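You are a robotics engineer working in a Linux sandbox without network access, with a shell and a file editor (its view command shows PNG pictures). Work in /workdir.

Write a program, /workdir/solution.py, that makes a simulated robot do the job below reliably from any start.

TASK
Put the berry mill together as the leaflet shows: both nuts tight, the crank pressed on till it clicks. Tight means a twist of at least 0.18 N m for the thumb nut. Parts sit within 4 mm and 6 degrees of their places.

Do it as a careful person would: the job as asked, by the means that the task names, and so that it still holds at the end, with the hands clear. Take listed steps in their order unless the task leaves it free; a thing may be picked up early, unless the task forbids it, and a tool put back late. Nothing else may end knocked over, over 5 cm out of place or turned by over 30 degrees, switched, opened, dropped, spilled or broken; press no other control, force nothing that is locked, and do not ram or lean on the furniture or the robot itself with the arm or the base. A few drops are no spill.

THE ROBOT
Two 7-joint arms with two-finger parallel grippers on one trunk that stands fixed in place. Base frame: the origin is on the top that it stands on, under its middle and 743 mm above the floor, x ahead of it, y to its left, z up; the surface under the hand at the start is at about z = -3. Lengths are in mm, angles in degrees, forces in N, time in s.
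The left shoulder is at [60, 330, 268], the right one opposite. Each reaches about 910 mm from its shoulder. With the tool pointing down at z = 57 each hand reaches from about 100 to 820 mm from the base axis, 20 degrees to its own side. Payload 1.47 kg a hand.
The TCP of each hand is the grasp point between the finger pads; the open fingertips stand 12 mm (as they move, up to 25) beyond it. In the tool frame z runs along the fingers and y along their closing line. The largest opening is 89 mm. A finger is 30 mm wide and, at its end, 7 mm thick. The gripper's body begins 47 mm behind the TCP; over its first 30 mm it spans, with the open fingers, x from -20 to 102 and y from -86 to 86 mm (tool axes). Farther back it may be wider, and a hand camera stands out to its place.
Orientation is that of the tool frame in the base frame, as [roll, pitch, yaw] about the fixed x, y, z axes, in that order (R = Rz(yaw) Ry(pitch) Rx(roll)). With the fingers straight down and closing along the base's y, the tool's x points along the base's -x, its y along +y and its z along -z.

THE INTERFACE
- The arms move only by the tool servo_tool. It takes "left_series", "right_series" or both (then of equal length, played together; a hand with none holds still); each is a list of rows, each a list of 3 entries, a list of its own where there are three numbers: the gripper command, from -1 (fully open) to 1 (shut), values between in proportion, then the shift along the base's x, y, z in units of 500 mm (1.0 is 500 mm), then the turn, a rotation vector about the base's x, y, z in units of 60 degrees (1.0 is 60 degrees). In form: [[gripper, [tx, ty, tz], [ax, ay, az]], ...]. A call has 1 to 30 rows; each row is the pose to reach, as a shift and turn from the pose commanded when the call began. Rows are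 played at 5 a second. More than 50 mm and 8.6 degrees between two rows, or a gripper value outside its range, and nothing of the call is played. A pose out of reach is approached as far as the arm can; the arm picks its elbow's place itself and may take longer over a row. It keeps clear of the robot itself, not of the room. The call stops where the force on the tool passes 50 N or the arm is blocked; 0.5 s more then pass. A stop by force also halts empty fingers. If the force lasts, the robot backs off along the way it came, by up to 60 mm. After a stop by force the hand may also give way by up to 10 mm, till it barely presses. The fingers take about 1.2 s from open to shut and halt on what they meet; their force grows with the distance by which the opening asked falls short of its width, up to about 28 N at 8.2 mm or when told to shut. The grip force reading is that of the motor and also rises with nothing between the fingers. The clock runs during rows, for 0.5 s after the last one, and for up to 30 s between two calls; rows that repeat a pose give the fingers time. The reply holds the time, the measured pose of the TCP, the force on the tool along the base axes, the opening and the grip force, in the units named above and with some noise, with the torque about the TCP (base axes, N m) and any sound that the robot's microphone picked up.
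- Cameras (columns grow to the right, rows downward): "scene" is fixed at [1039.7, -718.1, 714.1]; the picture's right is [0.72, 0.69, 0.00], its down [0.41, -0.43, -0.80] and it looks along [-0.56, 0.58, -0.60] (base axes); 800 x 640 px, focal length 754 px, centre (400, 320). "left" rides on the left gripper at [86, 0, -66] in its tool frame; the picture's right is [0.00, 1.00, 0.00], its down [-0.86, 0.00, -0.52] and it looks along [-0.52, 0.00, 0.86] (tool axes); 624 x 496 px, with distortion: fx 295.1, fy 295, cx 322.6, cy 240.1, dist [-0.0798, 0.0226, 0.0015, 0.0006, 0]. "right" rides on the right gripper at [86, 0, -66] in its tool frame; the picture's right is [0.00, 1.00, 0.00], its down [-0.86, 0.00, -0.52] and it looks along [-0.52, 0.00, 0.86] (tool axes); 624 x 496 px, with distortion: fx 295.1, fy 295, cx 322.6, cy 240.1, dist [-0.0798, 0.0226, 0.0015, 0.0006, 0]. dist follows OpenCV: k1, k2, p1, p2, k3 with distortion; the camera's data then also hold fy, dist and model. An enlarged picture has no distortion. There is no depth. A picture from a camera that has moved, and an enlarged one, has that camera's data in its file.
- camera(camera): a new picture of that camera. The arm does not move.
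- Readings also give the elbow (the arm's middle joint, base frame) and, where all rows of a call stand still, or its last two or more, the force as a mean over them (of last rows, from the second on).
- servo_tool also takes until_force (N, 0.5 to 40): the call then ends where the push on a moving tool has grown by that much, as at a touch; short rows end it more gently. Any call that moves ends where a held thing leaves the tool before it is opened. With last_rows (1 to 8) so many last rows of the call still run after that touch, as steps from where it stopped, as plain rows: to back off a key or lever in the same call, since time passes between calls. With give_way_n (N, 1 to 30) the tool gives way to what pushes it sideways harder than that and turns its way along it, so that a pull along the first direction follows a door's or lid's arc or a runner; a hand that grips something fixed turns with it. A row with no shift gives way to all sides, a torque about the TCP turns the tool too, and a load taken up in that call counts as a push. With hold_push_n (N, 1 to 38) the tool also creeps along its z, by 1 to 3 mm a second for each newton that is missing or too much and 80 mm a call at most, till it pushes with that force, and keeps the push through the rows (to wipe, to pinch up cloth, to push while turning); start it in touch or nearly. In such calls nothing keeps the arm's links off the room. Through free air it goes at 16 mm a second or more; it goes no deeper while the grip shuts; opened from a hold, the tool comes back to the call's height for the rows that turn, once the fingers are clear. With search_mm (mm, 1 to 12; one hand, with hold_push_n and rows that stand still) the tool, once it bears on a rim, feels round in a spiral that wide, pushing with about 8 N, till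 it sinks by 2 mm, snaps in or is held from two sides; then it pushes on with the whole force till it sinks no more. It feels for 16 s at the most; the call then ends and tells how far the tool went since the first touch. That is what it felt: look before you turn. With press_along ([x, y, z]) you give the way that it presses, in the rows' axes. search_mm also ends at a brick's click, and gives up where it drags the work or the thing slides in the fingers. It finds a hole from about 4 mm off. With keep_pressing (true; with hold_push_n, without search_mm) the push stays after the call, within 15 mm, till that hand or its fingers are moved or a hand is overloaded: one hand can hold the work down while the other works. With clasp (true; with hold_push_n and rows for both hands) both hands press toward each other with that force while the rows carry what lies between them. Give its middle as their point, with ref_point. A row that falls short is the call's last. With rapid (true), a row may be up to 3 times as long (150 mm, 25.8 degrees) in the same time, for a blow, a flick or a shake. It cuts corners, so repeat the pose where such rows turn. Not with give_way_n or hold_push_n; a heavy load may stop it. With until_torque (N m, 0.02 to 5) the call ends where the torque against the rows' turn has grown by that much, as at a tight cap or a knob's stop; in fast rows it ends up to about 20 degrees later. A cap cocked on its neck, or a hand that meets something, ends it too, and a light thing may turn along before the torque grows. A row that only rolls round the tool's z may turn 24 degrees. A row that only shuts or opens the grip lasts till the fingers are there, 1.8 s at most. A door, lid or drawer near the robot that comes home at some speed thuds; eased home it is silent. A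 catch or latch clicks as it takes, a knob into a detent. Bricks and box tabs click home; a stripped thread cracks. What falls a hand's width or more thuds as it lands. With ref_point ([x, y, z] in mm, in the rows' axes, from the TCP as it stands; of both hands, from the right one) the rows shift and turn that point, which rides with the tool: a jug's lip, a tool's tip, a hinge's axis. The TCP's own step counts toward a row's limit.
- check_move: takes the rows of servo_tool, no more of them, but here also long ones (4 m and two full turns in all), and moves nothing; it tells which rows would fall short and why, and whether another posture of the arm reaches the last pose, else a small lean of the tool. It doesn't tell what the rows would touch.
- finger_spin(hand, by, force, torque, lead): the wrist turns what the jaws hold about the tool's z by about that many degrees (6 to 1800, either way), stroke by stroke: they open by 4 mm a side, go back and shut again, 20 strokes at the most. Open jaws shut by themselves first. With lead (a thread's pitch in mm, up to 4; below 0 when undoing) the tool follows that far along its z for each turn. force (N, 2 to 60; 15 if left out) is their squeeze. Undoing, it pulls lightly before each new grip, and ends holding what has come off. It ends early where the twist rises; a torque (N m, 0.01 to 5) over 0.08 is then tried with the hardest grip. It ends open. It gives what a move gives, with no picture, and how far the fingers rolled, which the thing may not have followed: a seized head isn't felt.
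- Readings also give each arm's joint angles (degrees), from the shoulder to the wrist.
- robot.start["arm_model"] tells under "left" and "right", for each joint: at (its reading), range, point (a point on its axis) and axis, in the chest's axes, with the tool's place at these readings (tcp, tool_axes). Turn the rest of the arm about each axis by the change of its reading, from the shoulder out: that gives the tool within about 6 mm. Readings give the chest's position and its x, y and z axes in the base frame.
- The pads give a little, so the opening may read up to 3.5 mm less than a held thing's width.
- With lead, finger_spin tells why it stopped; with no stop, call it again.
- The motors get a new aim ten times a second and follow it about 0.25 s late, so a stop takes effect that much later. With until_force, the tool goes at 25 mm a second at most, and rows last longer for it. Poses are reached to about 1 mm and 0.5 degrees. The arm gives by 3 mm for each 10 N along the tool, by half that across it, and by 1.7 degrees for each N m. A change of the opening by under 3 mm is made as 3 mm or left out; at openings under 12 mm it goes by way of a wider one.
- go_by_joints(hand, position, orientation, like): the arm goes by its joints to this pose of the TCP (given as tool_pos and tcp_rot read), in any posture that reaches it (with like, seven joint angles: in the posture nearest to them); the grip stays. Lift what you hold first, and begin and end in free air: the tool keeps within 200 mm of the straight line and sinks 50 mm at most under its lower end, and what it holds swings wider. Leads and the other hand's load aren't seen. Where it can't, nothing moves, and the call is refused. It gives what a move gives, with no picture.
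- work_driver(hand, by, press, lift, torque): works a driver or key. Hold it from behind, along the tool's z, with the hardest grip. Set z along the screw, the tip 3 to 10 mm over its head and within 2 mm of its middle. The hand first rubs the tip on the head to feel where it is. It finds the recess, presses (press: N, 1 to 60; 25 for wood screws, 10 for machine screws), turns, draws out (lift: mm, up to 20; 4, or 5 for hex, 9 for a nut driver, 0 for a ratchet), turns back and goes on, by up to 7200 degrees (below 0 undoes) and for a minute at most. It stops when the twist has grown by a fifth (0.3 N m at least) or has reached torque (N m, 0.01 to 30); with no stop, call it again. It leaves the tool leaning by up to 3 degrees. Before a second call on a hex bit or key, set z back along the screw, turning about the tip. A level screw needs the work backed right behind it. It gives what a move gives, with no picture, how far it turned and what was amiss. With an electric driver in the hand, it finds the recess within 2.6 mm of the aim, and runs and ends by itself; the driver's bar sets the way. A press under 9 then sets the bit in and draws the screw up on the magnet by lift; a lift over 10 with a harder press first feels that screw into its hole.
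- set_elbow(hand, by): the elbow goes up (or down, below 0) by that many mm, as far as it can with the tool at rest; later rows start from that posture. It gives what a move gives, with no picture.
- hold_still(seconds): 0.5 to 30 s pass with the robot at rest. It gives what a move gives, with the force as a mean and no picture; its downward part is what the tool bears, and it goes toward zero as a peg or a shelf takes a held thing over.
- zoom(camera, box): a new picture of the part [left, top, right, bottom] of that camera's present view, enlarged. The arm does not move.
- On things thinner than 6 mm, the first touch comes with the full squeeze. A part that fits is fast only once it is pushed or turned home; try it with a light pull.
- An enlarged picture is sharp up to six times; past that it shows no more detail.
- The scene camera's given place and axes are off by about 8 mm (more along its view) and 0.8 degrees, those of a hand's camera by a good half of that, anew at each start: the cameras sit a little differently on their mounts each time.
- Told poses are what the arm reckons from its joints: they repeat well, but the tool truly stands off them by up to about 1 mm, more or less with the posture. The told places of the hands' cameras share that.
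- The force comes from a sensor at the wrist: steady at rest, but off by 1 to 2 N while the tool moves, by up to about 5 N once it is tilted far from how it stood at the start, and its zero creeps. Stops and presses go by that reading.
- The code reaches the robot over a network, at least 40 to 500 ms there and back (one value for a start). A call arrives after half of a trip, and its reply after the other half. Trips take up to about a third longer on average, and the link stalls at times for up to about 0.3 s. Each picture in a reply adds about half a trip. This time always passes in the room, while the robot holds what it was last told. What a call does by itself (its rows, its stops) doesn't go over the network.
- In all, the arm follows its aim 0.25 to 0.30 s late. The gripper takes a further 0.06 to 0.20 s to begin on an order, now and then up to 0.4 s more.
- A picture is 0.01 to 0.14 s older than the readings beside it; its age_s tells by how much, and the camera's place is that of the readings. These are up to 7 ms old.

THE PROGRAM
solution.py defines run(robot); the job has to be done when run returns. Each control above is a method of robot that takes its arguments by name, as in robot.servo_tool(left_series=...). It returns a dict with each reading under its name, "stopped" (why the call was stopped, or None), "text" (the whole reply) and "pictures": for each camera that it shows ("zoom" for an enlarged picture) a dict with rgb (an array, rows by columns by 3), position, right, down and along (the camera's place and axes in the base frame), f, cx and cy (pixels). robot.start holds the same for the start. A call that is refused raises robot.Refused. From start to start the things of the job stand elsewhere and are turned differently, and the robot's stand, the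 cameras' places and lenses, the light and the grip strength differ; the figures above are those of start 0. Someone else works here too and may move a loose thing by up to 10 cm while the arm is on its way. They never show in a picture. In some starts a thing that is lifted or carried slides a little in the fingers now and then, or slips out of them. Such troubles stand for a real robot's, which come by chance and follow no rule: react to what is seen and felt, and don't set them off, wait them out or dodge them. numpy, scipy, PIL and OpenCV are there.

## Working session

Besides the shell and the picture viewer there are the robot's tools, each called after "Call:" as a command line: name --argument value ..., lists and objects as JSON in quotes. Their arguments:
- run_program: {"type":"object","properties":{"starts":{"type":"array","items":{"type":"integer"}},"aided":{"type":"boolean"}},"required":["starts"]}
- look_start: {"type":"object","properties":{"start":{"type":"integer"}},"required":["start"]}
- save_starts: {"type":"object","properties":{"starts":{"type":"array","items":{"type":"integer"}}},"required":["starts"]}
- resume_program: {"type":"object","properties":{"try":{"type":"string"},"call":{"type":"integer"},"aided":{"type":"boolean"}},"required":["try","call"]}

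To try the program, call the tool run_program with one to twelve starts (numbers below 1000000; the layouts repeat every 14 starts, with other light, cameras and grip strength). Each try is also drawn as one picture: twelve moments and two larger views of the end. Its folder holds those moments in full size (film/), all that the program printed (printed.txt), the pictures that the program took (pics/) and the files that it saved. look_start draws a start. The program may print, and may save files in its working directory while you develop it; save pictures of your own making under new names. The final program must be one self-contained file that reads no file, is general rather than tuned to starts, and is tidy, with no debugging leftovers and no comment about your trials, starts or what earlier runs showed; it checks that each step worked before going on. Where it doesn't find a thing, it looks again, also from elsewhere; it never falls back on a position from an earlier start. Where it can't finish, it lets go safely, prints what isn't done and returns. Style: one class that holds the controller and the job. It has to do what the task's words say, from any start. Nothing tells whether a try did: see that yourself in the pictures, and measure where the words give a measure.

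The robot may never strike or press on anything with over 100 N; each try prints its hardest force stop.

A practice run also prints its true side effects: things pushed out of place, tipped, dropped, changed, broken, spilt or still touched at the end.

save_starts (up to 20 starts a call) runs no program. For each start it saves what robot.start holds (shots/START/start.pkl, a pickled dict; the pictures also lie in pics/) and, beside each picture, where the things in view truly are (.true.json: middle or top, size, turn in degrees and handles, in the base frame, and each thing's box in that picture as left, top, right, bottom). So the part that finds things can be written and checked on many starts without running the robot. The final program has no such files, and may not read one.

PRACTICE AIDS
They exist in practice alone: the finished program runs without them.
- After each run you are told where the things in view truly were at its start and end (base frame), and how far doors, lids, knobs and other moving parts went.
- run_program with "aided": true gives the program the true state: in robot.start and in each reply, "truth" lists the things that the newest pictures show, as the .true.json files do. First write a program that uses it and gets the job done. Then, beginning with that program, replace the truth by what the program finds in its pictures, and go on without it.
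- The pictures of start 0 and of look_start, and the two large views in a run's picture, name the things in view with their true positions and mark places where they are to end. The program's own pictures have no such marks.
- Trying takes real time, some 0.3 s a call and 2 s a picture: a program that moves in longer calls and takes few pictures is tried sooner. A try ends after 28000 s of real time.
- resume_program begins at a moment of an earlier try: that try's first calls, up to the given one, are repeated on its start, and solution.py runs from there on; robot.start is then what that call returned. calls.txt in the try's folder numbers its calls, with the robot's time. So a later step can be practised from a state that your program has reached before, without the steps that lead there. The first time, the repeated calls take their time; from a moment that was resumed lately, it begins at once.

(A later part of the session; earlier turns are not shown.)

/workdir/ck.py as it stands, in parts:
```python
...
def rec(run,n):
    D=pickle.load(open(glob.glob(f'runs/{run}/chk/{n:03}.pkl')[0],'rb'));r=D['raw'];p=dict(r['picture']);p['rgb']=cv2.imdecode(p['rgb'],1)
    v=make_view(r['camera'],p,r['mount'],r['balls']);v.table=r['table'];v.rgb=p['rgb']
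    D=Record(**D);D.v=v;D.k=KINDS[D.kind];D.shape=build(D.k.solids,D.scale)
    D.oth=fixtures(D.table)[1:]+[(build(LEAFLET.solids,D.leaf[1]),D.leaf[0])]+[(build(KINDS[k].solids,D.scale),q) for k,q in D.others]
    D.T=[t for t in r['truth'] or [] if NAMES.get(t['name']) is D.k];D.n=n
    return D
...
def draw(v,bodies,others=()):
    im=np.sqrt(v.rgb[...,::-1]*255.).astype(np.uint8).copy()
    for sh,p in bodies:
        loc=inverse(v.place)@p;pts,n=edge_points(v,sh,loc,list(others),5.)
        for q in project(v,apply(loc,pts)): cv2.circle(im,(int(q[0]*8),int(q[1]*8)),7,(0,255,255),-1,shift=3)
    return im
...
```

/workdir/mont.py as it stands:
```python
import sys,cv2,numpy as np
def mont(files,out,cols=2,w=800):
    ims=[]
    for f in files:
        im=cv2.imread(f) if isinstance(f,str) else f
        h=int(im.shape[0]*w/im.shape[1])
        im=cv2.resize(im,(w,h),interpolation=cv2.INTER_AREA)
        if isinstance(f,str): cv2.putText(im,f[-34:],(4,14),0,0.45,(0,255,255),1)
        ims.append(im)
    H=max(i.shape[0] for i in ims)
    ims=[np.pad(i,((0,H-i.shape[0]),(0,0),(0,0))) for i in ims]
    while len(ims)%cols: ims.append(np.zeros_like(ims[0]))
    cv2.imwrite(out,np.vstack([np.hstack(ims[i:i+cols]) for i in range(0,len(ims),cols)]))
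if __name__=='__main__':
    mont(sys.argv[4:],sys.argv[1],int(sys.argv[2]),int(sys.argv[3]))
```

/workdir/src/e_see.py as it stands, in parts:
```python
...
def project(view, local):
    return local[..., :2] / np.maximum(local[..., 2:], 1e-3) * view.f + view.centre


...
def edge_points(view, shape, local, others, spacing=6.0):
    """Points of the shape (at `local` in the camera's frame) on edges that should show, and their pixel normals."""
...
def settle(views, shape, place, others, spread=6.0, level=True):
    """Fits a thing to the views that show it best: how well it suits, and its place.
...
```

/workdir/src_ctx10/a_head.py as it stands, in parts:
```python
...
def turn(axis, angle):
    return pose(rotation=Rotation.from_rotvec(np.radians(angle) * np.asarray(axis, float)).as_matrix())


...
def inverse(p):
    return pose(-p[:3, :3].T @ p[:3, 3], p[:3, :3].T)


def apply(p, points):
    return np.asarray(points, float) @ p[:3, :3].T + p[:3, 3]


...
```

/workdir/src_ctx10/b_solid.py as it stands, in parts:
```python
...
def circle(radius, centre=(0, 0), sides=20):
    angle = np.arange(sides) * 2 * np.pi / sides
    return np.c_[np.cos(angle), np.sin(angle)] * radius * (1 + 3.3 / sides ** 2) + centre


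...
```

```bash
cd /workdir && cat src/f_look.py
```

```text
    # ----------------------------------------------------------- looking

    def look(self, camera, target=None, radius=0.0):
        """An undistorted picture; with a target, enlarged to show that far around it."""
        lens = self.robot.start["pictures"][camera]
        size = np.array(lens["rgb"].shape[1::-1])
        low, high = np.zeros(2), size
        if target is not None:
            local = apply(inverse(self.camera(camera)), target)
            slope = local[:2] / max(local[2], 1)
            spot = slope * (1 - 0.06 * min(slope @ slope, 2)) * lens["f"] + (lens["cx"], lens["cy"])
            half = size * np.clip(lens["f"] * radius / max(local[2], 1) / size[1], 0.1, 0.5)
            low = np.clip(spot - half, 0, size - 2 * half)
            high = low + 2 * half
        picture = self.call("zoom", camera=camera, box=[int(edge) for edge in (*low, *high)])["pictures"]["zoom"]
        robot = np.vstack([self.figure(hand, loaded=False) for hand in HANDS])
        view = make_view(camera, picture, self.mounts[camera], robot)
        if target is None and len(self.tints[camera]) < 7:
            tint = table_tint(view, self.table)
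            self.tints[camera] += [] if tint is None else [tint]
        view.table = self.table_colour(camera)
        return view

    def look_at(self, hand, shape, place):
        return self.look(hand, apply(place, shape.middle), 1.2 * shape.radius + 50)

    def camera(self, hand):
        return self.tool(hand) @ CAMERA_MOUNT @ self.mounts[hand]

    def table_colour(self, camera):
        return np.median(self.tints[camera] or sum(self.tints.values(), []), axis=0)

    def viewpoints(self, hand, target, distance, headings, dips, screens):
        """Free poses from which the hand's camera sees the target past the screens, the easiest first."""
        options = []
        for heading, dip in itertools.product(headings, dips):
            tool = looking_at(target, distance, heading, dip)
            eye = (tool @ CAMERA_MOUNT)[:3, 3]
            if (lowest(tool[None], self.gear(hand))[0] > self.floor
                    and cast(screens, eye, (target - eye)[None])[0][0] > 0.92):
                options.append(Record(chain=tool[None], opening=self.width(hand), cost=abs(dip - dips[0]) / 30))
        options = self.free_ways(hand, options, self.bodies(), 25)
        return sorted(options, key=lambda option: option.cost + self.effort(hand, option.joints[0]))

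    def effort(self, hand, joints):
        return np.linalg.norm((joints - self.joints(hand)) * JOINT_WEIGHTS) / 150

    def go_to_see(self, hand, target, distance, headings=range(0, 360, 30), dips=STEEP_DIPS, screens=()):
        """Brings the hand's camera to bear on the target; tells whether that could be done."""
        for option in self.viewpoints(hand, np.asarray(target, float), distance, headings, dips, screens)[:2]:
            self.make_way_for(hand)
            if self.travel(hand, option.joints[0], needed=False):
                return True
        return False

    def hand_facing(self, shape, place, others):
        """A hand whose camera has a clear, close view of the shape at the place as it stands, or None."""
        for hand in HANDS:
            ray = apply(place, shape.middle) - self.camera(hand)[:3, 3]
            if (np.linalg.norm(ray) < 480 and unit(ray)[2] < -0.7 and unit(ray) @ self.camera(hand)[:3, 2] > 0.75
                    and agreement(self.look_at(hand, shape, place), shape, place, others)[1] > 0.97):
                return hand
        return None

    def go_round(self, target, distance, dips, screens, hand=None):
        """Yields a hand that sees the target, each time from another side; one that is named first stays put."""
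        used = []
        for _ in range(3):
            if used or hand is None:
                headings = [each for each in range(0, 360, 30) if all(abs(wrap(each - old)) > 55 for old in used)]
                hands = sorted(HANDS, key=lambda each: (
                    np.linalg.norm(target - shoulder(each)) + 500 * self.parked(each)))
                hand = next((each for each in hands for more in (0, 60, 140)
                             if self.go_to_see(each, target, distance + more, headings, dips, screens)), None)
            if hand is None:
                return
            used.append(bearing(target - self.camera(hand)[:3, 3]))
            dips = LOW_DIPS
            yield hand

    def sweep(self, hand, spots):
        """Adds overviews of the table around the spots, given for the right hand."""
        for x, y in spots:
            if self.go_to_see(hand, (x, y * SIDE[hand], self.table), 480):
                self.views.append(self.look(hand))

    # ---------------------------------------------------------- the room

    def find_room(self, doubt):
        """Finds the leaflet, and the wall behind it, which is taken to be nearer by the doubt.
        The wrists turn for more views if need be."""
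        things = self.bodies()[len(self.room):]
        for hand, angle in (*itertools.product(HANDS, (50, -100)), (None, 0)):
            score, place = find_leaflet(self.views, self.table, fixtures(self.table)[1:] + things)
            if score > 4.2 or self.leaflet:
                break
            if hand is None:
                raise RuntimeError("the leaflet is not to be seen")
            self.glide(hand, self.aim[hand] @ turn(Z, angle))
            self.views += [self.look(hand), self.look("scene")]
        guesses = [place] if self.leaflet is None else [
            start @ shift(y=back) for start in (place, self.leaflet.place) for back in (0, -35, -70)]
        self.leaflet = max((fit_leaflet(self.views, guess, self.table, things) for guess in guesses),
                           key=lambda fit: fit.support)
        self.wall = find_table_end(self.views, self.leaflet.place, self.furniture()[1:])
        self.outline = table_outline(self.views, self.table)
        self.set_wall(-doubt)

    def furniture(self):
        return fixtures(self.table) + [(build(LEAFLET.solids, self.leaflet.scale), self.leaflet.place)]

    def toward_wall(self, balls):
        """How far the balls reach beyond the table's end; below 0 if they stay short of it."""
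        return (apply(inverse(self.wall), balls[:, :3])[:, 1] + balls[:, 3]).max()

    def set_wall(self, front):
        """Takes the wall to begin so far beyond the table's end, but not where the arms stood at first."""
        front = max(front, self.toward_wall(self.first_figure))
        self.room = self.furniture() + [(build([box((-3000, 3000), (front, 900), (-5, 2000), WHITE)]), self.wall)]
        for hand in HANDS:
            self.choose_rest(hand)

    # ------------------------------------------------------- calibrating

    def study_frame(self, hand):
        """Enlarged views of the frame from several sides and distances, and in several parts of the picture."""
        frame, studies = self.frame, []
        middle, facing = apply(frame.place, frame.shape.middle), bearing(frame.place[:3, 0])
        stands = [(35, 65, 250, 0), (125, 50, 330, 130), (215, 70, 450, -220), (305, 55, 260, 0)]
        spares = [(80, 70, 450, 200), (260, 70, 260, 0), (170, 60, 300, -100), (350, 60, 400, 150)]
        for number, (side, dip, distance, aside) in enumerate(stands + spares):
            if number >= len(stands) and len(studies) >= len(stands):
                break
            target = middle + apply(turn(Z, facing + side), (0, aside, 0))
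            if self.go_to_see(hand, target, distance, facing + side + np.array([0, 20, -20, 45, -45]), (dip, 60, 45)):
                self.views.append(self.look(hand))
                studies.append(self.look(hand, middle, 150))
        return studies

    def sightings(self, studies):
        """For each view that shows the frame well, where its corners lie in the picture."""
        frame, seen = self.frame, []
        for view in studies:
            turns = [spun(frame.shape, frame.place, yaw) for yaw in (-6, -3, 0, 3, 6)]
            rough = match([view], frame.shape, turns, 40, ())[1]
            ray = apply(rough, frame.shape.middle) - view.place[:3, 3]
            fits = [refine([view], frame.shape, start, (10, 10, 20, 1.5, 1.5, 3), reaches=WIDE_REACHES)
                    for start in [frame.place] + [moved(rough, share * ray) for share in (-0.04, 0, 0.04, 0.08)]]
            place, support = max(fits, key=lambda fit: fit[1])
            if support > 0.62:
                seen.append((view, project(view, apply(inverse(view.place) @ place, frame.shape.corners[::5]))))
        if not all(sum(view.camera == hand for view, _ in seen) >= 2 for hand in HANDS):
            raise RuntimeError("the frame was not seen well enough")
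        return seen

    def calibrate(self, studies, post=None):
        """Finds the hand cameras' true mounts, the mill's scale and the table's height from views of the frame
        and, once it has been felt, the height of its posts."""
        seen, start, corners = self.sightings(studies), self.frame.place, build(FRAME.solids).corners[::5]
        spreads = np.r_[30, 30, 10, 5, 0.05, np.tile((5, 5, 7, 0.6, 0.6, 0.6), 2)]

        def mount(numbers, hand):
            return nudge(numbers[5:].reshape(2, 6)[HANDS.index(hand)])

        def placed(numbers):
            return shift(*start[:2, 3]) @ shift(*numbers[:3]) @ turn(Z, bearing(start[:3, 0]) + numbers[3])

        def misses(numbers):
            scale = USUAL_SCALE + numbers[4]
            points = apply(placed(numbers), corners * scale)
            felt = 0.0 if post is None else numbers[2] + POST_HEIGHT * scale - post
            return np.concatenate([numbers / spreads / 2, np.full(20, 2 * felt)] + [
                (project(view, apply(inverse(view.told @ mount(numbers, view.camera)), points)) - spots).ravel() / 2
                for view, spots in seen])

        numbers = optimize.least_squares(misses, np.zeros(len(spreads)), loss="soft_l1", x_scale=spreads).x
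        self.mounts.update({hand: mount(numbers, hand) for hand in HANDS})
        self.table, self.scale = numbers[2], USUAL_SCALE + numbers[4]
        self.frame.place, self.frame.shape = placed(numbers), build(FRAME.solids, self.scale)
        for view in self.views + studies:
            view.place, view.table = view.told @ self.mounts[view.camera], self.table_colour(view.camera)

    def feel_post(self):
        """The height of the frame's posts, by a touch with the shut fingers."""
        tops = [self.frame.place @ self.sized(shift(x, y, POST_HEIGHT)) for x in (-62, 62) for y in (-43, 43)]
        touches = [top @ facing_down(heading) @ shift(z=-fingertip(0)) for top in tops for heading in range(0, 360, 45)]
        ways = [way for hand in HANDS for way in self.free_ways(hand, [
            Record(chain=np.array([moved(at, 75 * Z), moved(at, 28 * Z)]), opening=0.0, cost=2.0 * self.parked(hand))
            for at in touches], self.bodies())]
        hand = self.begin(cheapest(ways)).hand
        above = self.aim[hand]
        self.way_out[hand] = [above]
        self.glide(hand, moved(above, -45 * Z))
        touched = self.touch(hand, moved(above, -100 * Z), speed=15, force=4)
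        height = self.unloaded(hand)[2, 3] - fingertip(0)
        self.withdraw(hand)
        self.set_grip(hand, WIDEST)
        if not touched or abs(height - POST_HEIGHT * self.scale) > 22:
            raise RuntimeError("the frame's post was not where it was seen")
        return height

    # ------------------------------------------------------ finding things

    def add(self, kind, place, seat=None):
        self.things.append(Record(kind=kind, shape=build(kind.solids, self.scale), place=place, seat=seat,
                                  seats=None, grip=None, hold=None, lost=False, tried=[]))
        return self.things[-1]

    def place_at(self, thing, place):
        """Notes a thing's new place; what sits in the frame goes with it."""
        thing.place, thing.lost = place, False
        for part in self.mill() if thing is self.frame else ():
            part.place, part.lost = place @ self.sized(part.seat), False

    def right_way_round(self, kind, views, place):
        """Some things look nearly the same turned about; their marks tell which way they lie."""
        if not kind.marks:
            return place
        marks, shape = build(kind.marks, self.scale), build(kind.solids, self.scale)
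        return max((place, settle(views, shape, place @ turn(Z, 180), (), 3.0).place), key=lambda each: refine(
            views, marks, each, np.full(6, 0.3), [(shape, each)], (3, 2))[1])

    def candidates(self, kind, view, spot, level, faces, masks):
        """Fits of such a thing to the view, near the spot and lying on each of the faces, the best first."""
        shape, fits = build(kind.solids, self.scale), []
        for down, flips in faces:
            score, place = search([view], kind, shape, down, level, spot, masks)
            if score > 0.25:
                fit = settle([view], shape, place, self.scenery())
                fits.append(Record(rating=fit.rating * score ** 0.3, place=fit.place, flips=flips))
        return by_evidence([view], shape, fits)

    def guesses(self, kind, faces, refuted=()):
        """Places where the overviews show something like a thing of the kind, one for each spot, the best first."""
        shape, others, found = build(kind.solids, self.scale), self.scenery(), []
        level = self.table + shape.middle[2] - shape.corners[:, 2].min()
        for spot in likely_spots(self.views, shape, others, (400, 0, level), 800):
            room = body_gaps(spot[None, None], [0.0], others)[0]
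            if (len(found) < 7 and inside(self.outline, spot) > 0 and room > 6
                    and all(np.linalg.norm(spot - each) > 20 for each in refuted)):
                found.append(best_of(fit for view in nearest_views(self.views, spot, others)
                                     for fit in self.candidates(kind, view, spot, self.table, faces, others)))
                found[-1].rating *= min(1, 0.4 + room / 40)
        return [fit.place for fit in sorted(found, key=lambda fit: -fit.rating) if fit.rating > 0]

    def examine(self, kind, guess, disturbed):
        """Fits such a thing to a close view of a guessed place; to views from two sides if it may lie anyhow."""
        shape, others, views, fits = build(kind.solids, self.scale), self.scenery(), [], []
        middle, level = apply(guess, shape.middle), bottom(shape, guess)
        masks = [body for body in others if not disturbed or body[0].stuff[0] in (shape.stuff[0], ROBOT)]
        facing = self.hand_facing(shape, guess, others)
        for hand in self.go_round(middle, 240 + shape.radius, STEEP_DIPS, others, facing):
            views.append(self.look_at(hand, shape, fits[0].place if fits else guess))
            if fits:
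                fits = by_evidence(views, shape, [perch(views, shape, fit.place, others) for fit in fits])
                break
            fits = [fit for fit in self.candidates(kind, views[0], middle, level, kind.faces, masks)
                    if fit.rating > 0.12]
            doubt = disturbed or any(fit.flips and fit.evidence > 0.9 * fits[0].evidence for fit in fits)
            if not fits or fits[0].rating > SURE and not doubt:
                break
        best = best_of(fits[:1])
        if best.rating > FAIRLY_SURE:
            best.place = self.right_way_round(kind, views, best.place)
        return best

    def find(self, kind, last=None, thoroughly=True):
        """The place of a thing of the kind that is not yet known, or that is lost since it was at the last place.
        A thorough search takes new overviews if need be."""
        shape, disturbed = build(kind.solids, self.scale), last is not None
        sweeps = [(hand, [last[:2, 3] * (1, SIDE[hand])]) for hand in sorted(HANDS, key=self.parked) if disturbed]
        sweeps += [(hand, spots) for spots in (OVERVIEWS, FURTHER_OVERVIEWS) for hand in HANDS if thoroughly]
        fits, refuted = [], []
        for hand, spots in [(None, [])] + sweeps:
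            self.sweep(hand, spots)
            faces = [face for face in kind.faces if disturbed or hand or not face[1]]
            guesses = self.guesses(kind, faces, refuted)[:3]
            refuted += [apply(guess, shape.middle) for guess in guesses]
            for guess in guesses[:1] + [last] * (disturbed and hand is None) + guesses[1:]:
                fits.append(self.examine(kind, guess, disturbed))
                if fits[-1].rating > SURE:
                    return fits[-1].place
            if hand and best_of(fits).rating > FAIRLY_SURE:
                return best_of(fits).place
        raise RuntimeError(f"the {kind.name} is not to be seen")

    def find_part(self, kind, thoroughly=True):
        place = self.find(kind, thoroughly=thoroughly)
        for part, offset in IN_CRADLE if kind is FULL_CRADLE else [(kind, np.eye(4))]:
            self.add(part, place @ self.sized(offset))

    def find_again(self, thing):
        """Looks for a thing that is not where it was believed to be."""
        last = thing.place
        if thing.seats and np.linalg.norm((last - self.frame.place)[:2, 3]) < 110:
            self.check_seat(thing)
            if not thing.lost:
                return
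        sought = thing.kind
        if thing is self.frame:
            sought = kind("frame", [Record(corners=apply(part.seat, each.corners), stuff=each.stuff, smooth=each.smooth)
                                    for part in self.mill() for each in part.kind.solids])
            for part in self.mill():
                part.lost = True
        self.views = [self.look(camera) for camera in CAMERAS]
        place = self.find(sought, last)
        if thing is self.frame and apart(place, last)[1] > 90:
            place = place @ turn(Z, 180)
        self.place_at(thing, place)

    def look_around(self):
        self.views = [self.look(camera) for camera in CAMERAS[::-1]]
        self.find_room(doubt=25)
        for hand in HANDS[::-1]:
            self.sweep(hand, OVERVIEWS)
        self.find_room(doubt=15)

    def survey(self):
        """Finds the room, the frame and the loose parts, and calibrates the cameras on the way."""
        self.persist(self.look_around, attempts=2)
        self.floor = 150.0
        self.frame = self.add(FRAME, np.eye(4), seat=np.eye(4))
        self.persist(self.measure_mill, attempts=4)
        self.find_room(doubt=8)
        missing = [HOPPER, PAN, FULL_CRADLE, CRANK, CAP, CAP, NUT, NUT]
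        for kind in list(missing):
            with contextlib.suppress(*self.mishaps):
                self.find_part(kind, thoroughly=False)
                missing.remove(kind)
        for kind in missing:
            self.persist(self.find_part, kind, attempts=2)
        self.views, self.floor = [], self.table + 105

    def measure_mill(self):
        """Finds the frame and takes from it the mill's scale, the table's height and the cameras' mounts."""
        self.frame.lost, self.frame.seat = True, None
        try:
            guesses = self.guesses(FRAME, FRAME.faces)
            if not guesses:
                raise RuntimeError("the frame is not to be seen")
            self.frame.place, self.frame.lost = guesses[0], False
            studies = [view for hand in sorted(HANDS, key=self.parked) for view in self.study_frame(hand)]
            self.calibrate(studies)
            self.frame.place = self.right_way_round(FRAME, studies, self.frame.place)
            self.calibrate(studies, self.feel_post())
        except RuntimeError:
            self.views = [self.look("scene")]
            for hand in HANDS:
                self.sweep(hand, OVERVIEWS + FURTHER_OVERVIEWS)
            raise
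        finally:
            self.frame.lost, self.frame.seat = False, np.eye(4)

    # --------------------------------------------------- keeping track

    def sight(self, hand, thing, spread):
        """Puts a thing's place right by a close view, unless it is hidden; breaks off if it is not there."""
        view, others = self.look_at(hand, thing.shape, thing.place), self.scenery(thing)
        shown = agreement(view, thing.shape, thing.place, others)[1]
        fit = track([view], thing.shape, thing.place, others, spread)
        if shown > 0.2 and fit.rating < STILL_THERE:
            self.miss(thing, "is not where it was")
        if shown > 0.2 or shown > 0.08 and fit.rating > SURE:
            self.place_at(thing, fit.place)

    def check_neighbours(self, hand):
        """Breaks off if a loose thing in view has left its place."""
        view = self.look(hand)
        for thing in self.loose():
            if thing is not self.load[hand]:
                suits, shown = agreement(view, thing.shape, thing.place, self.scenery(thing))
                if shown > 0.8 and suits < 0.25:
                    self.miss(thing, "has been moved")

    def check_hold(self, hand):
        """Sees how the part lies in the fingers now; breaks off if it is gone."""
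        thing, tool = self.load[hand], self.tool(hand)
        view, others = self.look_at(hand, thing.shape, thing.place), self.scenery(thing)
        pads = tool @ shift(z=fingertip(self.width(hand)) - 8)
        starts = [pads @ slip @ inverse(pads) @ thing.place for slip in SLIPS]
        starts += [moved(thing.place, sag * (tool[2, 1] * tool[:3, 1] - Z)) for sag in (12, 18)]
        fits = [refine([view], thing.shape, start, (3, 0.6, 3, 0.7, 4, 0.7), others, WIDE_REACHES[1:], pads)
                for start in starts]
        place, support = max(fits, key=lambda fit: (
            fit[1] + 0.1 * (fit is fits[0]) - sum(apart(fit[0], thing.place)) / 150))
        if support * suitability([view], thing.shape, place, others) < STILL_THERE:
            self.feel_hold(hand)
            raise RuntimeError(f"the {thing.kind.name} lies askew in the fingers")
        thing.place, thing.hold = place, inverse(tool) @ place

    def note_seated(self, thing):
        thing.seat = inverse(self.frame.place) @ thing.place
        thing.seat[:3, 3] /= self.scale

    def check_seat(self, thing, hand=None):
        """Tells whether a part sits in a seat that it was meant for, and notes where it is or that it is lost."""
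        frame, kind, shape, views = self.frame, thing.kind, thing.shape, []
        thing.seat, thing.lost = None, True
        meant = frame.place @ self.sized(thing.seats[len(thing.seats) // 2])
        outward = unit(np.subtract(*kind.way[-2:])) * kind.play[:3]
        for camera in self.go_round(apply(meant, kind.grips[0].tips * self.scale), 230, LOW_DIPS, self.scenery(), hand):
            views.append(self.look_at(camera, shape, meant))
            fit = track(views, frame.shape, frame.place, self.scenery(frame), 2.0)
            if fit.rating > SURE:
                self.place_at(frame, fit.place)
            others = self.scenery(thing)
            goal = max((frame.place @ self.sized(seat) for seat in thing.seats), key=lambda goal: sum(
                np.prod(agreement(view, shape, goal, others)) for view in views))
            snug = [refine(views, shape, goal @ pose(share * outward), kind.play, others, WIDE_REACHES[2:], goal)
                    for share in (0, 0.4, 0.8)]
            free = [refine(views, shape, moved(goal, lift * Z), (4, 4, 4, 5, 5, 5), others, WIDE_REACHES)
                    for lift in (0, 10, 20)]
            place, support = max(snug + [(place, support - 0.1) for place, support in free], key=lambda fit: fit[1])
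            thing.lost = support * suitability(views, shape, place, others) < STILL_THERE
            if not thing.lost:
                thing.place, off = place, gap(np.eye(4), inverse(goal) @ place)
                if (abs(off) < np.maximum(kind.play, kind.blur)).all():
                    thing.place = goal @ nudge(np.clip(off, -kind.play, kind.play))
                    self.note_seated(thing)
                    return True
        return False
```

```bash
cd /workdir && cat src/i_job.py
```

```text
    # ------------------------------------------------ a site for the frame

    def strain(self, site, limit):
        """The cost of the hardest step with the frame at the site; inf if that is over the limit."""
        around = self.room + solid(thing for thing in self.things if thing.kind in dict(IN_CRADLE))
        parts = [next(thing for thing in self.things if thing.kind is kind) for kind, _ in STEPS]
        mill = [(self.frame.shape, site)] + [
            (part.shape, site @ self.sized(seats[len(seats) // 2])) for part, (_, seats) in zip(parts, STEPS)]
        hardest = 0.0
        for step in (0, *range(len(STEPS), 0, -1)):
            ways = (self.ways_to_press(site, mill + around) if step == len(STEPS)
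                    else self.ways_to_fit(parts[step], STEPS[step][1], mill[:step + 1], around))
            if not ways or ways[0].cost > limit:
                return np.inf
            hardest = max(hardest, ways[0].cost)
        return hardest

    def sweep_of(self, site):
        """The frame's base at places along its way to the site."""
        base = build([box((-100, 100), (-75, 75), (0, 120), BROWN)], self.scale)
        return [(base, blend(self.frame.place, site, share)) for share in np.linspace(1, 0, 7, endpoint=False)]

    def in_the_way(self, things, bodies, room):
        return [thing for thing in things for points in [apply(thing.place, skin(thing.shape))]
                if body_gaps(points[None], np.zeros(len(points)), bodies)[0] < room]

    def choose_site(self):
        """A place to which the frame is easily drawn and where the work is easily done, or None."""
        start, space = self.frame.place, build(WORK_SPACE, self.scale)
        fixed = self.room[1:] + solid(thing for thing in self.things if thing.kind is CRADLE)
        rim = skin(build([box((-100, 100), (-75, 75), (4, 5), BROWN)], self.scale))
        room = min(body_gaps(apply(start, rim)[None], np.zeros(len(rim)), fixed)[0] - 1, 15)
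        sites = []
        for offset, yaw in itertools.product(plan_grid((0, 0, 0), 7, 50.0), range(-180, 180, 20)):
            site = moved(start @ turn(Z, yaw), offset)
            if 250 < site[0, 3] < 750 and abs(site[1, 3]) < 400 and inside(self.outline, site[:3, 3]) > 150:
                swept = self.sweep_of(site)
                if body_gaps(carried(np.array([p for _, p in swept]), rim), np.zeros(len(rim)), fixed).min() > room:
                    sites.append((np.linalg.norm(offset) / 150 + abs(yaw) / 60, swept + [(space, site)]))
        best, least, spare = None, np.inf, 40
        for effort, swept in sorted(sites, key=lambda pair: pair[0]):
            site, effort = swept[-1][1], effort + 0.5 * len(self.in_the_way(self.loose(), swept, 8))
            if spare and least - effort > 1.5:
                total = effort + self.strain(site, min(least - effort, HARDEST - 1))
                spare -= best is not None
                if total < least:
                    best, least = site, total
            elif not spare:
                break
        return best

    def drag(self, site):
        """Draws the frame, which is too heavy to lift, toward the site by one of its walls."""
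        frame, ways = self.frame, []
        distance, angle = apart(frame.place, site)
        for share, hand in itertools.product((1.0, 0.5), HANDS):
            goal = blend(frame.place, site, share * min(1, 200 / (distance + 1), 60 / (angle + 1)))
            beyond = goal @ turn(Z, np.clip(gap(frame.place, goal)[5], -8, 8))
            places = [blend(frame.place, goal, part) for part in (0, 0.25, 0.5, 0.75)] + [beyond, goal]
            options = []
            for grip in FRAME.grips:
                hold = self.hold_of(grip)
                at = frame.place @ hold
                chain = [moved(at @ shift(z=-60), 50 * Z), at @ shift(z=-60), at @ shift(z=-25), at]
                chain += [moved(place @ hold, 4 * Z) for place in places] + [goal @ hold, goal @ hold @ shift(z=-70)]
                options.append(Record(thing=frame, grip=grip, goal=goal, chain=np.array(chain),
                                      opening=self.spread(grip, 26), cost=6 * (1 - share)))
            ways += self.free_ways(hand, options, self.bodies(frame))
        way = self.begin(cheapest(ways))
        self.reach_for(way)
        if not self.glide(way.hand, *way.chain[4:7], speed=70, wait=0):
            self.glide(way.hand, *way.chain[7:-1], speed=70)
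        self.set_grip(way.hand, way.opening)
        self.way_out[way.hand] = [self.aim[way.hand] @ shift(z=-70)]
        self.place_at(frame, self.tool(way.hand) @ inverse(self.hold_of(way.grip)))
        self.withdraw(way.hand)
        self.find_again(frame)

    def place_frame(self):
        """Sees to it that the frame stands where the hands can do every step."""
        site, space = None, build(WORK_SPACE, self.scale)
        for _ in range(10):
            if self.strain(self.frame.place, HARDEST) <= HARDEST:
                self.keep_clear = [(space, self.frame.place)]
                return
            if site is None or max(apart(site, self.frame.place)) < 6:
                site = self.choose_site()
            if site is None:
                break
            self.keep_clear = self.sweep_of(site) + [(space, site)]
            for thing in self.in_the_way(self.loose(), self.keep_clear[:-1], 14):
                if thing.kind not in dict(IN_CRADLE):
                    self.relay(thing, self.ways_to_fit(thing, thing.kind.seats, [(self.frame.shape, site)], self.room))
            self.drag(site)
        raise RuntimeError("the frame cannot be brought to a place where it can be worked on")

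    # ---------------------------------------------------------- the steps

    def fetch(self, kind, seats):
        """Picks up a part of the kind so that it can be fitted, moving it or others first if need be."""
        parts = [thing for thing in self.loose() if thing.kind is kind]
        for _ in range(5):
            puts = self.ways_to_fit_now(parts[0], seats, parts)
            ways = cheapest(way for part in parts for way in self.ways_to_fetch(part, part.place, puts))
            if ways:
                return self.take(ways)
            if not (puts and any(self.relay(part, puts) for part in sorted(parts, key=self.flips))):
                self.make_room(parts[0], None if puts else seats)
        raise RuntimeError(f"the {kind.name} cannot be picked up for fitting")

    def make_room(self, part, seats):
        """Moves away a loose thing that keeps the hands from the seats or, without seats, from the part."""
        def opens(without):
            if seats:
                return self.ways_to_fit_now(part, seats, without)
            return any(self.ways_to_take(hand, part, part.place, part.kind.pinches, without) for hand in HANDS)

        spot = (self.frame if seats else part).place[:3, 3]
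        others = sorted((thing for thing in self.loose() if thing is not part),
                        key=lambda thing: np.linalg.norm(thing.place[:3, 3] - spot))
        singly, jointly = [thing for thing in others if opens([thing])], others if opens(others) else []
        for thing in jointly[::-1]:
            rest = [each for each in jointly if each is not thing]
            jointly = rest if opens(rest) else jointly
        if not any(self.relay(thing) for thing in singly or jointly):
            stuck = [*singly, *jointly, part][0] if seats else part
            stuck.lost = True
            if bottom(stuck.shape, stuck.place) < self.table + 30 and not (seats and stuck is part):
                self.draw_out(stuck)
            raise RuntimeError(f"the hands could not get at the {part.kind.name} or its seat")

    def insert(self, hand, seats):
        """Leads the held part into one of the seats, by sight and at the last by touch."""
        thing, kind = self.load[hand], self.load[hand].kind
        way = self.begin(way for grip in (self.grip_in_use(thing), thing.grip)
                         for way in self.ways_to_fit_now(thing, seats, hands=[hand], grips=[grip]))

        def sighted():
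            self.sight(hand, self.frame, 3.0)
            self.check_hold(hand)
            return np.array([self.frame.place @ self.sized(shift(*offset) @ way.path.seat) @ turn(Z, way.twin)
                             @ inverse(thing.hold) for offset in kind.way])

        chain = sighted()
        for aside in (0, 0, 0) if kind.search else (0, -1.5, 1.5, -3, 3):
            self.way_out[hand] = [chain[0]]
            self.glide(hand, chain[1], speed=70)
            chain = sighted() @ shift(x=aside)
            for step in range(1, len(chain) - 1):
                if self.touch(hand, chain[step], force=4):
                    break
                self.way_out[hand].insert(0, chain[step])
            else:
                if self.feel_in(hand, chain[-1], unit((chain[-1] - chain[-2])[:3, 3])):
                    return
            self.withdraw(hand)
        raise RuntimeError(f"the {kind.name} does not go into its seat")

    def feel_in(self, hand, goal, inward):
        """The last of a part's way, groping about if it stands on the seat's rim; tells whether it went in."""
        kind = self.load[hand].kind
        for push in (0, kind.search) if kind.search else (0,):
            self.touch(hand, moved(goal, kind.feel * inward), speed=12)
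            if push:
                self.glide(hand, self.aim[hand], wait=3, hold_push_n=push, search_mm=4, press_along=inward.tolist())
            if (goal - self.unloaded(hand))[:3, 3] @ inward < kind.short and (kind is not NUT or self.start_thread(hand)):
                if kind is PAN:
                    self.touch(hand, moved(self.aim[hand], -10 * Z - 3 * inward), speed=8)
                    self.touch(hand, moved(self.aim[hand], 0.5 * Z + 5 * inward), speed=5)
                return True
        return False

    def start_thread(self, hand):
        """Gives the held nut half a turn on its stud; tells whether it then withstands a light pull."""
        start = self.aim[hand]
        self.glide(hand, start @ turn(Z, STROKE), speed=200, hold_push_n=3)
        self.glide(hand, self.aim[hand])
        if self.touch(hand, moved(self.aim[hand], 5 * Z), speed=8):
            return True
        self.glide(hand, moved(start, 5 * Z), speed=200)
        return False

    def put_in(self, kind, seats):
        """Sets a part of the kind into one of the seats; returns that part."""
        hand = self.fetch(kind, seats)
        part, self.load[hand].seats = self.load[hand], seats
        self.insert(hand, seats)
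        self.release(hand)
        if kind is NUT:
            self.note_seated(part)
        elif not self.check_seat(part, hand):
            raise RuntimeError(f"the {kind.name} is not in its seat")
        return part

    def tighten(self, nut):
        """Turns a nut down its stud, stroke by stroke, till it is tight on its cap."""
        way = self.begin(cheapest(way for hand in HANDS for way in self.ways_to_take(
            hand, nut, nut.place, NUT.grips, after=NUT.after)))
        self.reach_for(way)
        hand, start = way.hand, self.aim[way.hand]
        for _ in range(22):
            reply = self.call("finger_spin", hand=hand, by=STROKE, force=15, torque=NUT_TORQUE, lead=1.0)
            self.aim[hand], self.opening[hand] = self.tool(hand), self.width(hand)
            self.way_out[hand] = [self.aim[hand] @ shift(z=-60)]
            if "torque asked for" in (reply["stopped"] or ""):
                break
            start = pose((start[:3, 3] + self.aim[hand][:3, 3]) / 2, start[:3, :3])
            start[2, 3] = self.aim[hand][2, 3] - 0.2
            self.glide(hand, start @ turn(Z, STROKE / 2), start, speed=230)
        else:
            self.miss(nut, "does not get tight")
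        self.withdraw(hand)
        self.check_seat(nut, hand)
        self.note_seated(nut)
        if nut.lost or nut.seat[2, 3] > nut.seats[0][2, 3] + 4:
            raise RuntimeError("the nut is not down on its cap")

    def fit(self, kind, seats):
        """Does what is left of one of the leaflet's steps."""
        part = next((part for part in self.mill() if part.seats is seats), None) or self.put_in(kind, seats)
        if kind is NUT:
            self.tighten(part)

    def begin_press(self, pushes):
        """Brings both hands to the start of one of the pushes, in whichever order that works; returns that push."""
        for push in pushes[:3]:
            for first, second in itertools.permutations((push.brace, push)):
                with contextlib.suppress(RuntimeError):
                    self.begin([first])
                    self.begin([second], alone=False)
                    return push
        raise RuntimeError("the hands find no free way to press the crank on")

    def press_crank(self):
        """Presses the crank on till it clicks, while the other hand holds the frame from the far side."""
        crank = next(part for part in self.things if part.kind is CRANK)
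        push = self.begin_press(self.ways_to_press(self.frame.place, self.bodies(), crank.seat[0, 3]))
        brace, axis = push.brace, self.frame.place[:3, 0]
        self.heard.clear()
        for way, toward in ((brace, axis), (push, -axis)):
            self.way_out[way.hand] = [way.chain[1], way.chain[0]]
            self.glide(way.hand, way.chain[1] @ shift(z=-45))
            if self.touch(way.hand, way.chain[1], force=5):
                raise RuntimeError("the fingers do not get beside the mill")
            if not self.touch(way.hand, moved(way.chain[1], (24 + crank.kind.play[0]) * toward), speed=10):
                raise RuntimeError("the fingers do not meet the mill")
        for force in (8, 14, 20, 26, 32, 38, 38):
            if not self.clicked():
                self.glide(push.hand, self.aim[push.hand], wait=5, hold_push_n=force, press_along=(-axis).tolist())
        self.glide(push.hand, push.chain[1], speed=40)
        self.aim[push.hand] = self.unloaded(push.hand)
        self.withdraw(push.hand)
        self.withdraw(brace.hand)
        if not self.clicked():
            raise RuntimeError("the crank has not clicked")

    def clicked(self):
        return any(word in sound for sound in self.heard for word in ("snap", "click"))

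    # ------------------------------------------------------ the whole job

    def free_hands(self):
        for hand in HANDS:
            self.withdraw(hand)
            if self.load[hand]:
                self.set_down(hand)

    def persist(self, step, *arguments, attempts=14):
        """Does a step; after a mishap, frees the hands, finds what was lost and tries again."""
        for _ in range(attempts):
            try:
                self.free_hands()
                for thing in self.things:
                    if thing.lost:
                        self.find_again(thing)
                return step(*arguments)
            except self.mishaps as mishap:
                print(f"Trouble: {mishap}.")
        raise RuntimeError("a step keeps failing")

    def stand_clear(self):
        """Lets go of everything, safely, and folds the arms away."""
        for hand in HANDS:
            with contextlib.suppress(*self.mishaps):
                self.free_hands()
            with contextlib.suppress(*self.mishaps):
                self.lower(hand)
        for hand in [*self.rest] * 2:
            with contextlib.suppress(*self.mishaps):
                self.make_way_for(other(hand))

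    def build_mill(self):
        to_do = [f"fitting the {kind.name}" for kind, _ in STEPS] + ["pressing the crank on"]
        try:
            self.survey()
            self.persist(self.place_frame, attempts=5)
            for kind, seats in STEPS:
                self.persist(self.fit, kind, seats)
                to_do.pop(0)
            self.persist(self.press_crank, attempts=4)
            to_do.pop(0)
        except self.mishaps as trouble:
            print(f"Giving up: {trouble}.")
        finally:
            self.stand_clear()
            print("Not done: " + ", ".join(to_do) + "." if to_do else "The mill is put together.")
```

```bash
cd /workdir && cat t90.py && cat ck.py && cat st.py && ls runs | tail -30
```

```text
exec(open('stud.py').read())
exec(open('ck.py').read().split('\n',1)[1])
for d in RUNS[int(sys.argv[1])::2]:
    m,V=studies(d);true=m.frame.place;m.views=[];m.mounts={c:np.eye(4) for c in CAMERAS}
    for v in V: v.place=v.told
    m.frame.shape=build(FRAME.solids,USUAL_SCALE);m.frame.place=moved(true@turn(Z,180),(4,-4,-true[2,3]))
    m.calibrate(V);marks,shape=build(FRAME.marks,m.scale),m.frame.shape
    r=[refine(V,marks,p,np.full(6,.3),[(shape,p)],(3,2))[1] for p in (settle(V,shape,m.frame.place@turn(Z,180),(),3.).place,m.frame.place)]
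    print('frame %.2f %.2f %.2f'%(r[0]-r[1],*r),d[5:],flush=True)
    for n in range(1,14):
        try: D=rec(d[5:],n)
        except Exception: continue
        if D.tag=='close' and D.k.marks:
            marks=build(D.k.marks,D.scale)
            r=sorted(refine([D.v],marks,p,np.full(6,.3),[(D.shape,p)],(3,2))[1] for p in (D.after,settle([D.v],D.shape,D.after@turn(Z,180),(),3.).place))[::-1]
            print(D.kind,'%.2f %.2f %.2f'%(r[0]-r[1],*r),d[5:],n,flush=True)
exec(open('solution.py').read())
import sys,glob
from mont import mont
def rec(run,n):
    D=pickle.load(open(glob.glob(f'runs/{run}/chk/{n:03}.pkl')[0],'rb'));r=D['raw'];p=dict(r['picture']);p['rgb']=cv2.imdecode(p['rgb'],1)
    v=make_view(r['camera'],p,r['mount'],r['balls']);v.table=r['table'];v.rgb=p['rgb']
    D=Record(**D);D.v=v;D.k=KINDS[D.kind];D.shape=build(D.k.solids,D.scale)
    D.oth=fixtures(D.table)[1:]+[(build(LEAFLET.solids,D.leaf[1]),D.leaf[0])]+[(build(KINDS[k].solids,D.scale),q) for k,q in D.others]
    D.T=[t for t in r['truth'] or [] if NAMES.get(t['name']) is D.k];D.n=n
    return D
def err(D,place):
    c=apply(place,D.shape.middle)
    return min((c-t['centre'] for t in D.T),key=np.linalg.norm).round(1) if D.T else None
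def draw(v,bodies,others=()):
    im=np.sqrt(v.rgb[...,::-1]*255.).astype(np.uint8).copy()
    for sh,p in bodies:
        loc=inverse(v.place)@p;pts,n=edge_points(v,sh,loc,list(others),5.)
        for q in project(v,apply(loc,pts)): cv2.circle(im,(int(q[0]*8),int(q[1]*8)),7,(0,255,255),-1,shift=3)
    return im
if __name__=='__main__' and len(sys.argv)>2 and sys.argv[0]=='ck.py':
    ims=[]
    for n in sys.argv[2:]:
        D=rec(sys.argv[1],int(n.rstrip('br')));im=draw(D.v,[] if n[-1]=='r' else [(D.shape,D.before if n[-1]=='b' else D.after)],D.oth);cv2.putText(im,f'{n} {D.tag}',(4,20),0,.7,(255,255,0),2);ims.append(im)
    mont(ims,'v/a.png',2 if len(ims)<5 else 3,624 if len(ims)<5 else 450)
exec(open('solution.py').read())
import types
def state(path):
    st,pics=Un(open(path,'rb')).load()
    m=MillBuilder.__new__(MillBuilder);m.__dict__.update(st);m.robot=types.SimpleNamespace(start={'pictures':pics});m.views=[]
    m.__dict__.setdefault('out_of_reach',{h:[] for h in HANDS})
    for r in st.get('raws',[]):
        p=dict(r['picture']);p['rgb']=cv2.imdecode(p['rgb'],1);v=make_view(r['camera'],p,r['mount'],r['balls']);v.table=r['table'];v.rgb=p['rgb'];v.raw=r;m.views.append(v)
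    return m
print=builtins.print
046_start2807
046_start2813
046_start2815
046_start2816
046_start2817
046_start2818
046_start2819
046_start2820
047_start2821
047_start2822
047_start2823
047_start2824
047_start2825
047_start2826
047_start2827
047_start2828
048_start2822
048_start2823
048_start2829
048_start2830
048_start2831
048_start2832
050_start2822
050_start2830
050_start2833
050_start2836
050_start2839
050_start2841
050_start2842
050_start2844
```

```bash
cd /workdir && export OMP_NUM_THREADS=1 OPENBLAS_NUM_THREADS=1 && cat > t91.py <<'E'
exec(open('ck.py').read())
ims=[]
for run,n in (('037_start148',3),('039_start201',2),('048_start2822',3),('050_start2833',3),('037_start151',11)):
    D=rec(run,n);im=draw(D.v,[(D.shape,D.after)],D.oth);cv2.putText(im,f'{run} {n} {D.kind}',(4,20),0,.7,(255,255,0),2);ims.append(im)
mont(ims,'v/a.png',3,500)
E
python t91.py
```

```text
(no output)
```

View /workdir/v/a.png

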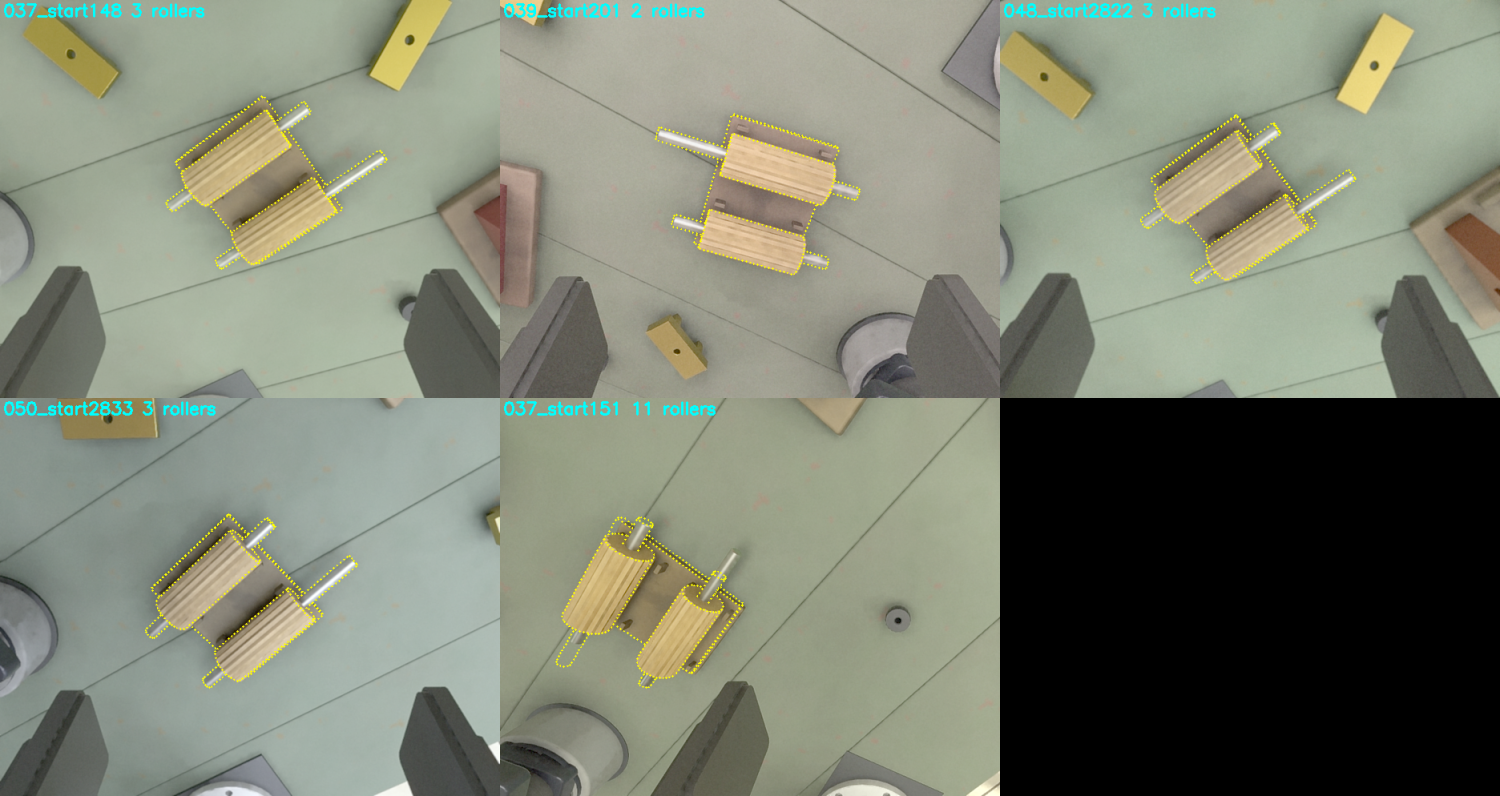

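```bash
cd /workdir && export OMP_NUM_THREADS=1 OPENBLAS_NUM_THREADS=1 && cat > t91.py <<'E'
exec(open('ck.py').read())
ims=[]
for run,n in (('037_start148',3),('039_start201',2),('048_start2822',3),('050_start2833',3),('037_start151',11),('050_start2844',3)):
    D=rec(run,n)
    if D.kind!='rollers': continue
    p=D.after if '151' not in run else settle([D.v],D.shape,D.after@turn(Z,180),(),3.).place
    c=project(D.v,apply(inverse(D.v.place)@p,np.array([(75,-34.3,26.8)])*D.scale))[0].astype(int)
    im=D.v.rgb[...,::-1][c[1]-60:c[1]+60,c[0]-70:c[0]+70];im=cv2.resize(im,None,fx=4,fy=4,interpolation=cv2.INTER_CUBIC)
    loc=inverse(D.v.place)@p;pts,_=edge_points(D.v,D.shape,loc,[],6.)
    for q in (project(D.v,apply(loc,pts))-c+(70,60)+.5)*4: cv2.circle(im,(int(q[0]),int(q[1])),1,(0,255,255),-1)
    ims.append(im)
mont(ims,'v/a.png',3,500)
E
python t91.py; grep -n "rollers" runs/037_start151/dev.txt | cut -c1-200 | head
```

```text
37:close #3 rollers [(0.4, 0)] at [199.8 -33.1  20.8]
39:examine #4 rollers 0.50 at [226.9 -39.8  20.6] up [-0.  0.  1.] bottom -0.5
43:close #5 rollers [] [103. 152.  21.]
56:close #11 rollers [(0.43, 0)] at [201.8 -30.6  20.9]
58:examine #12 rollers 0.46 at [228.3 -39.3  21.1] up [-0. -0.  1.] bottom 0.1
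```

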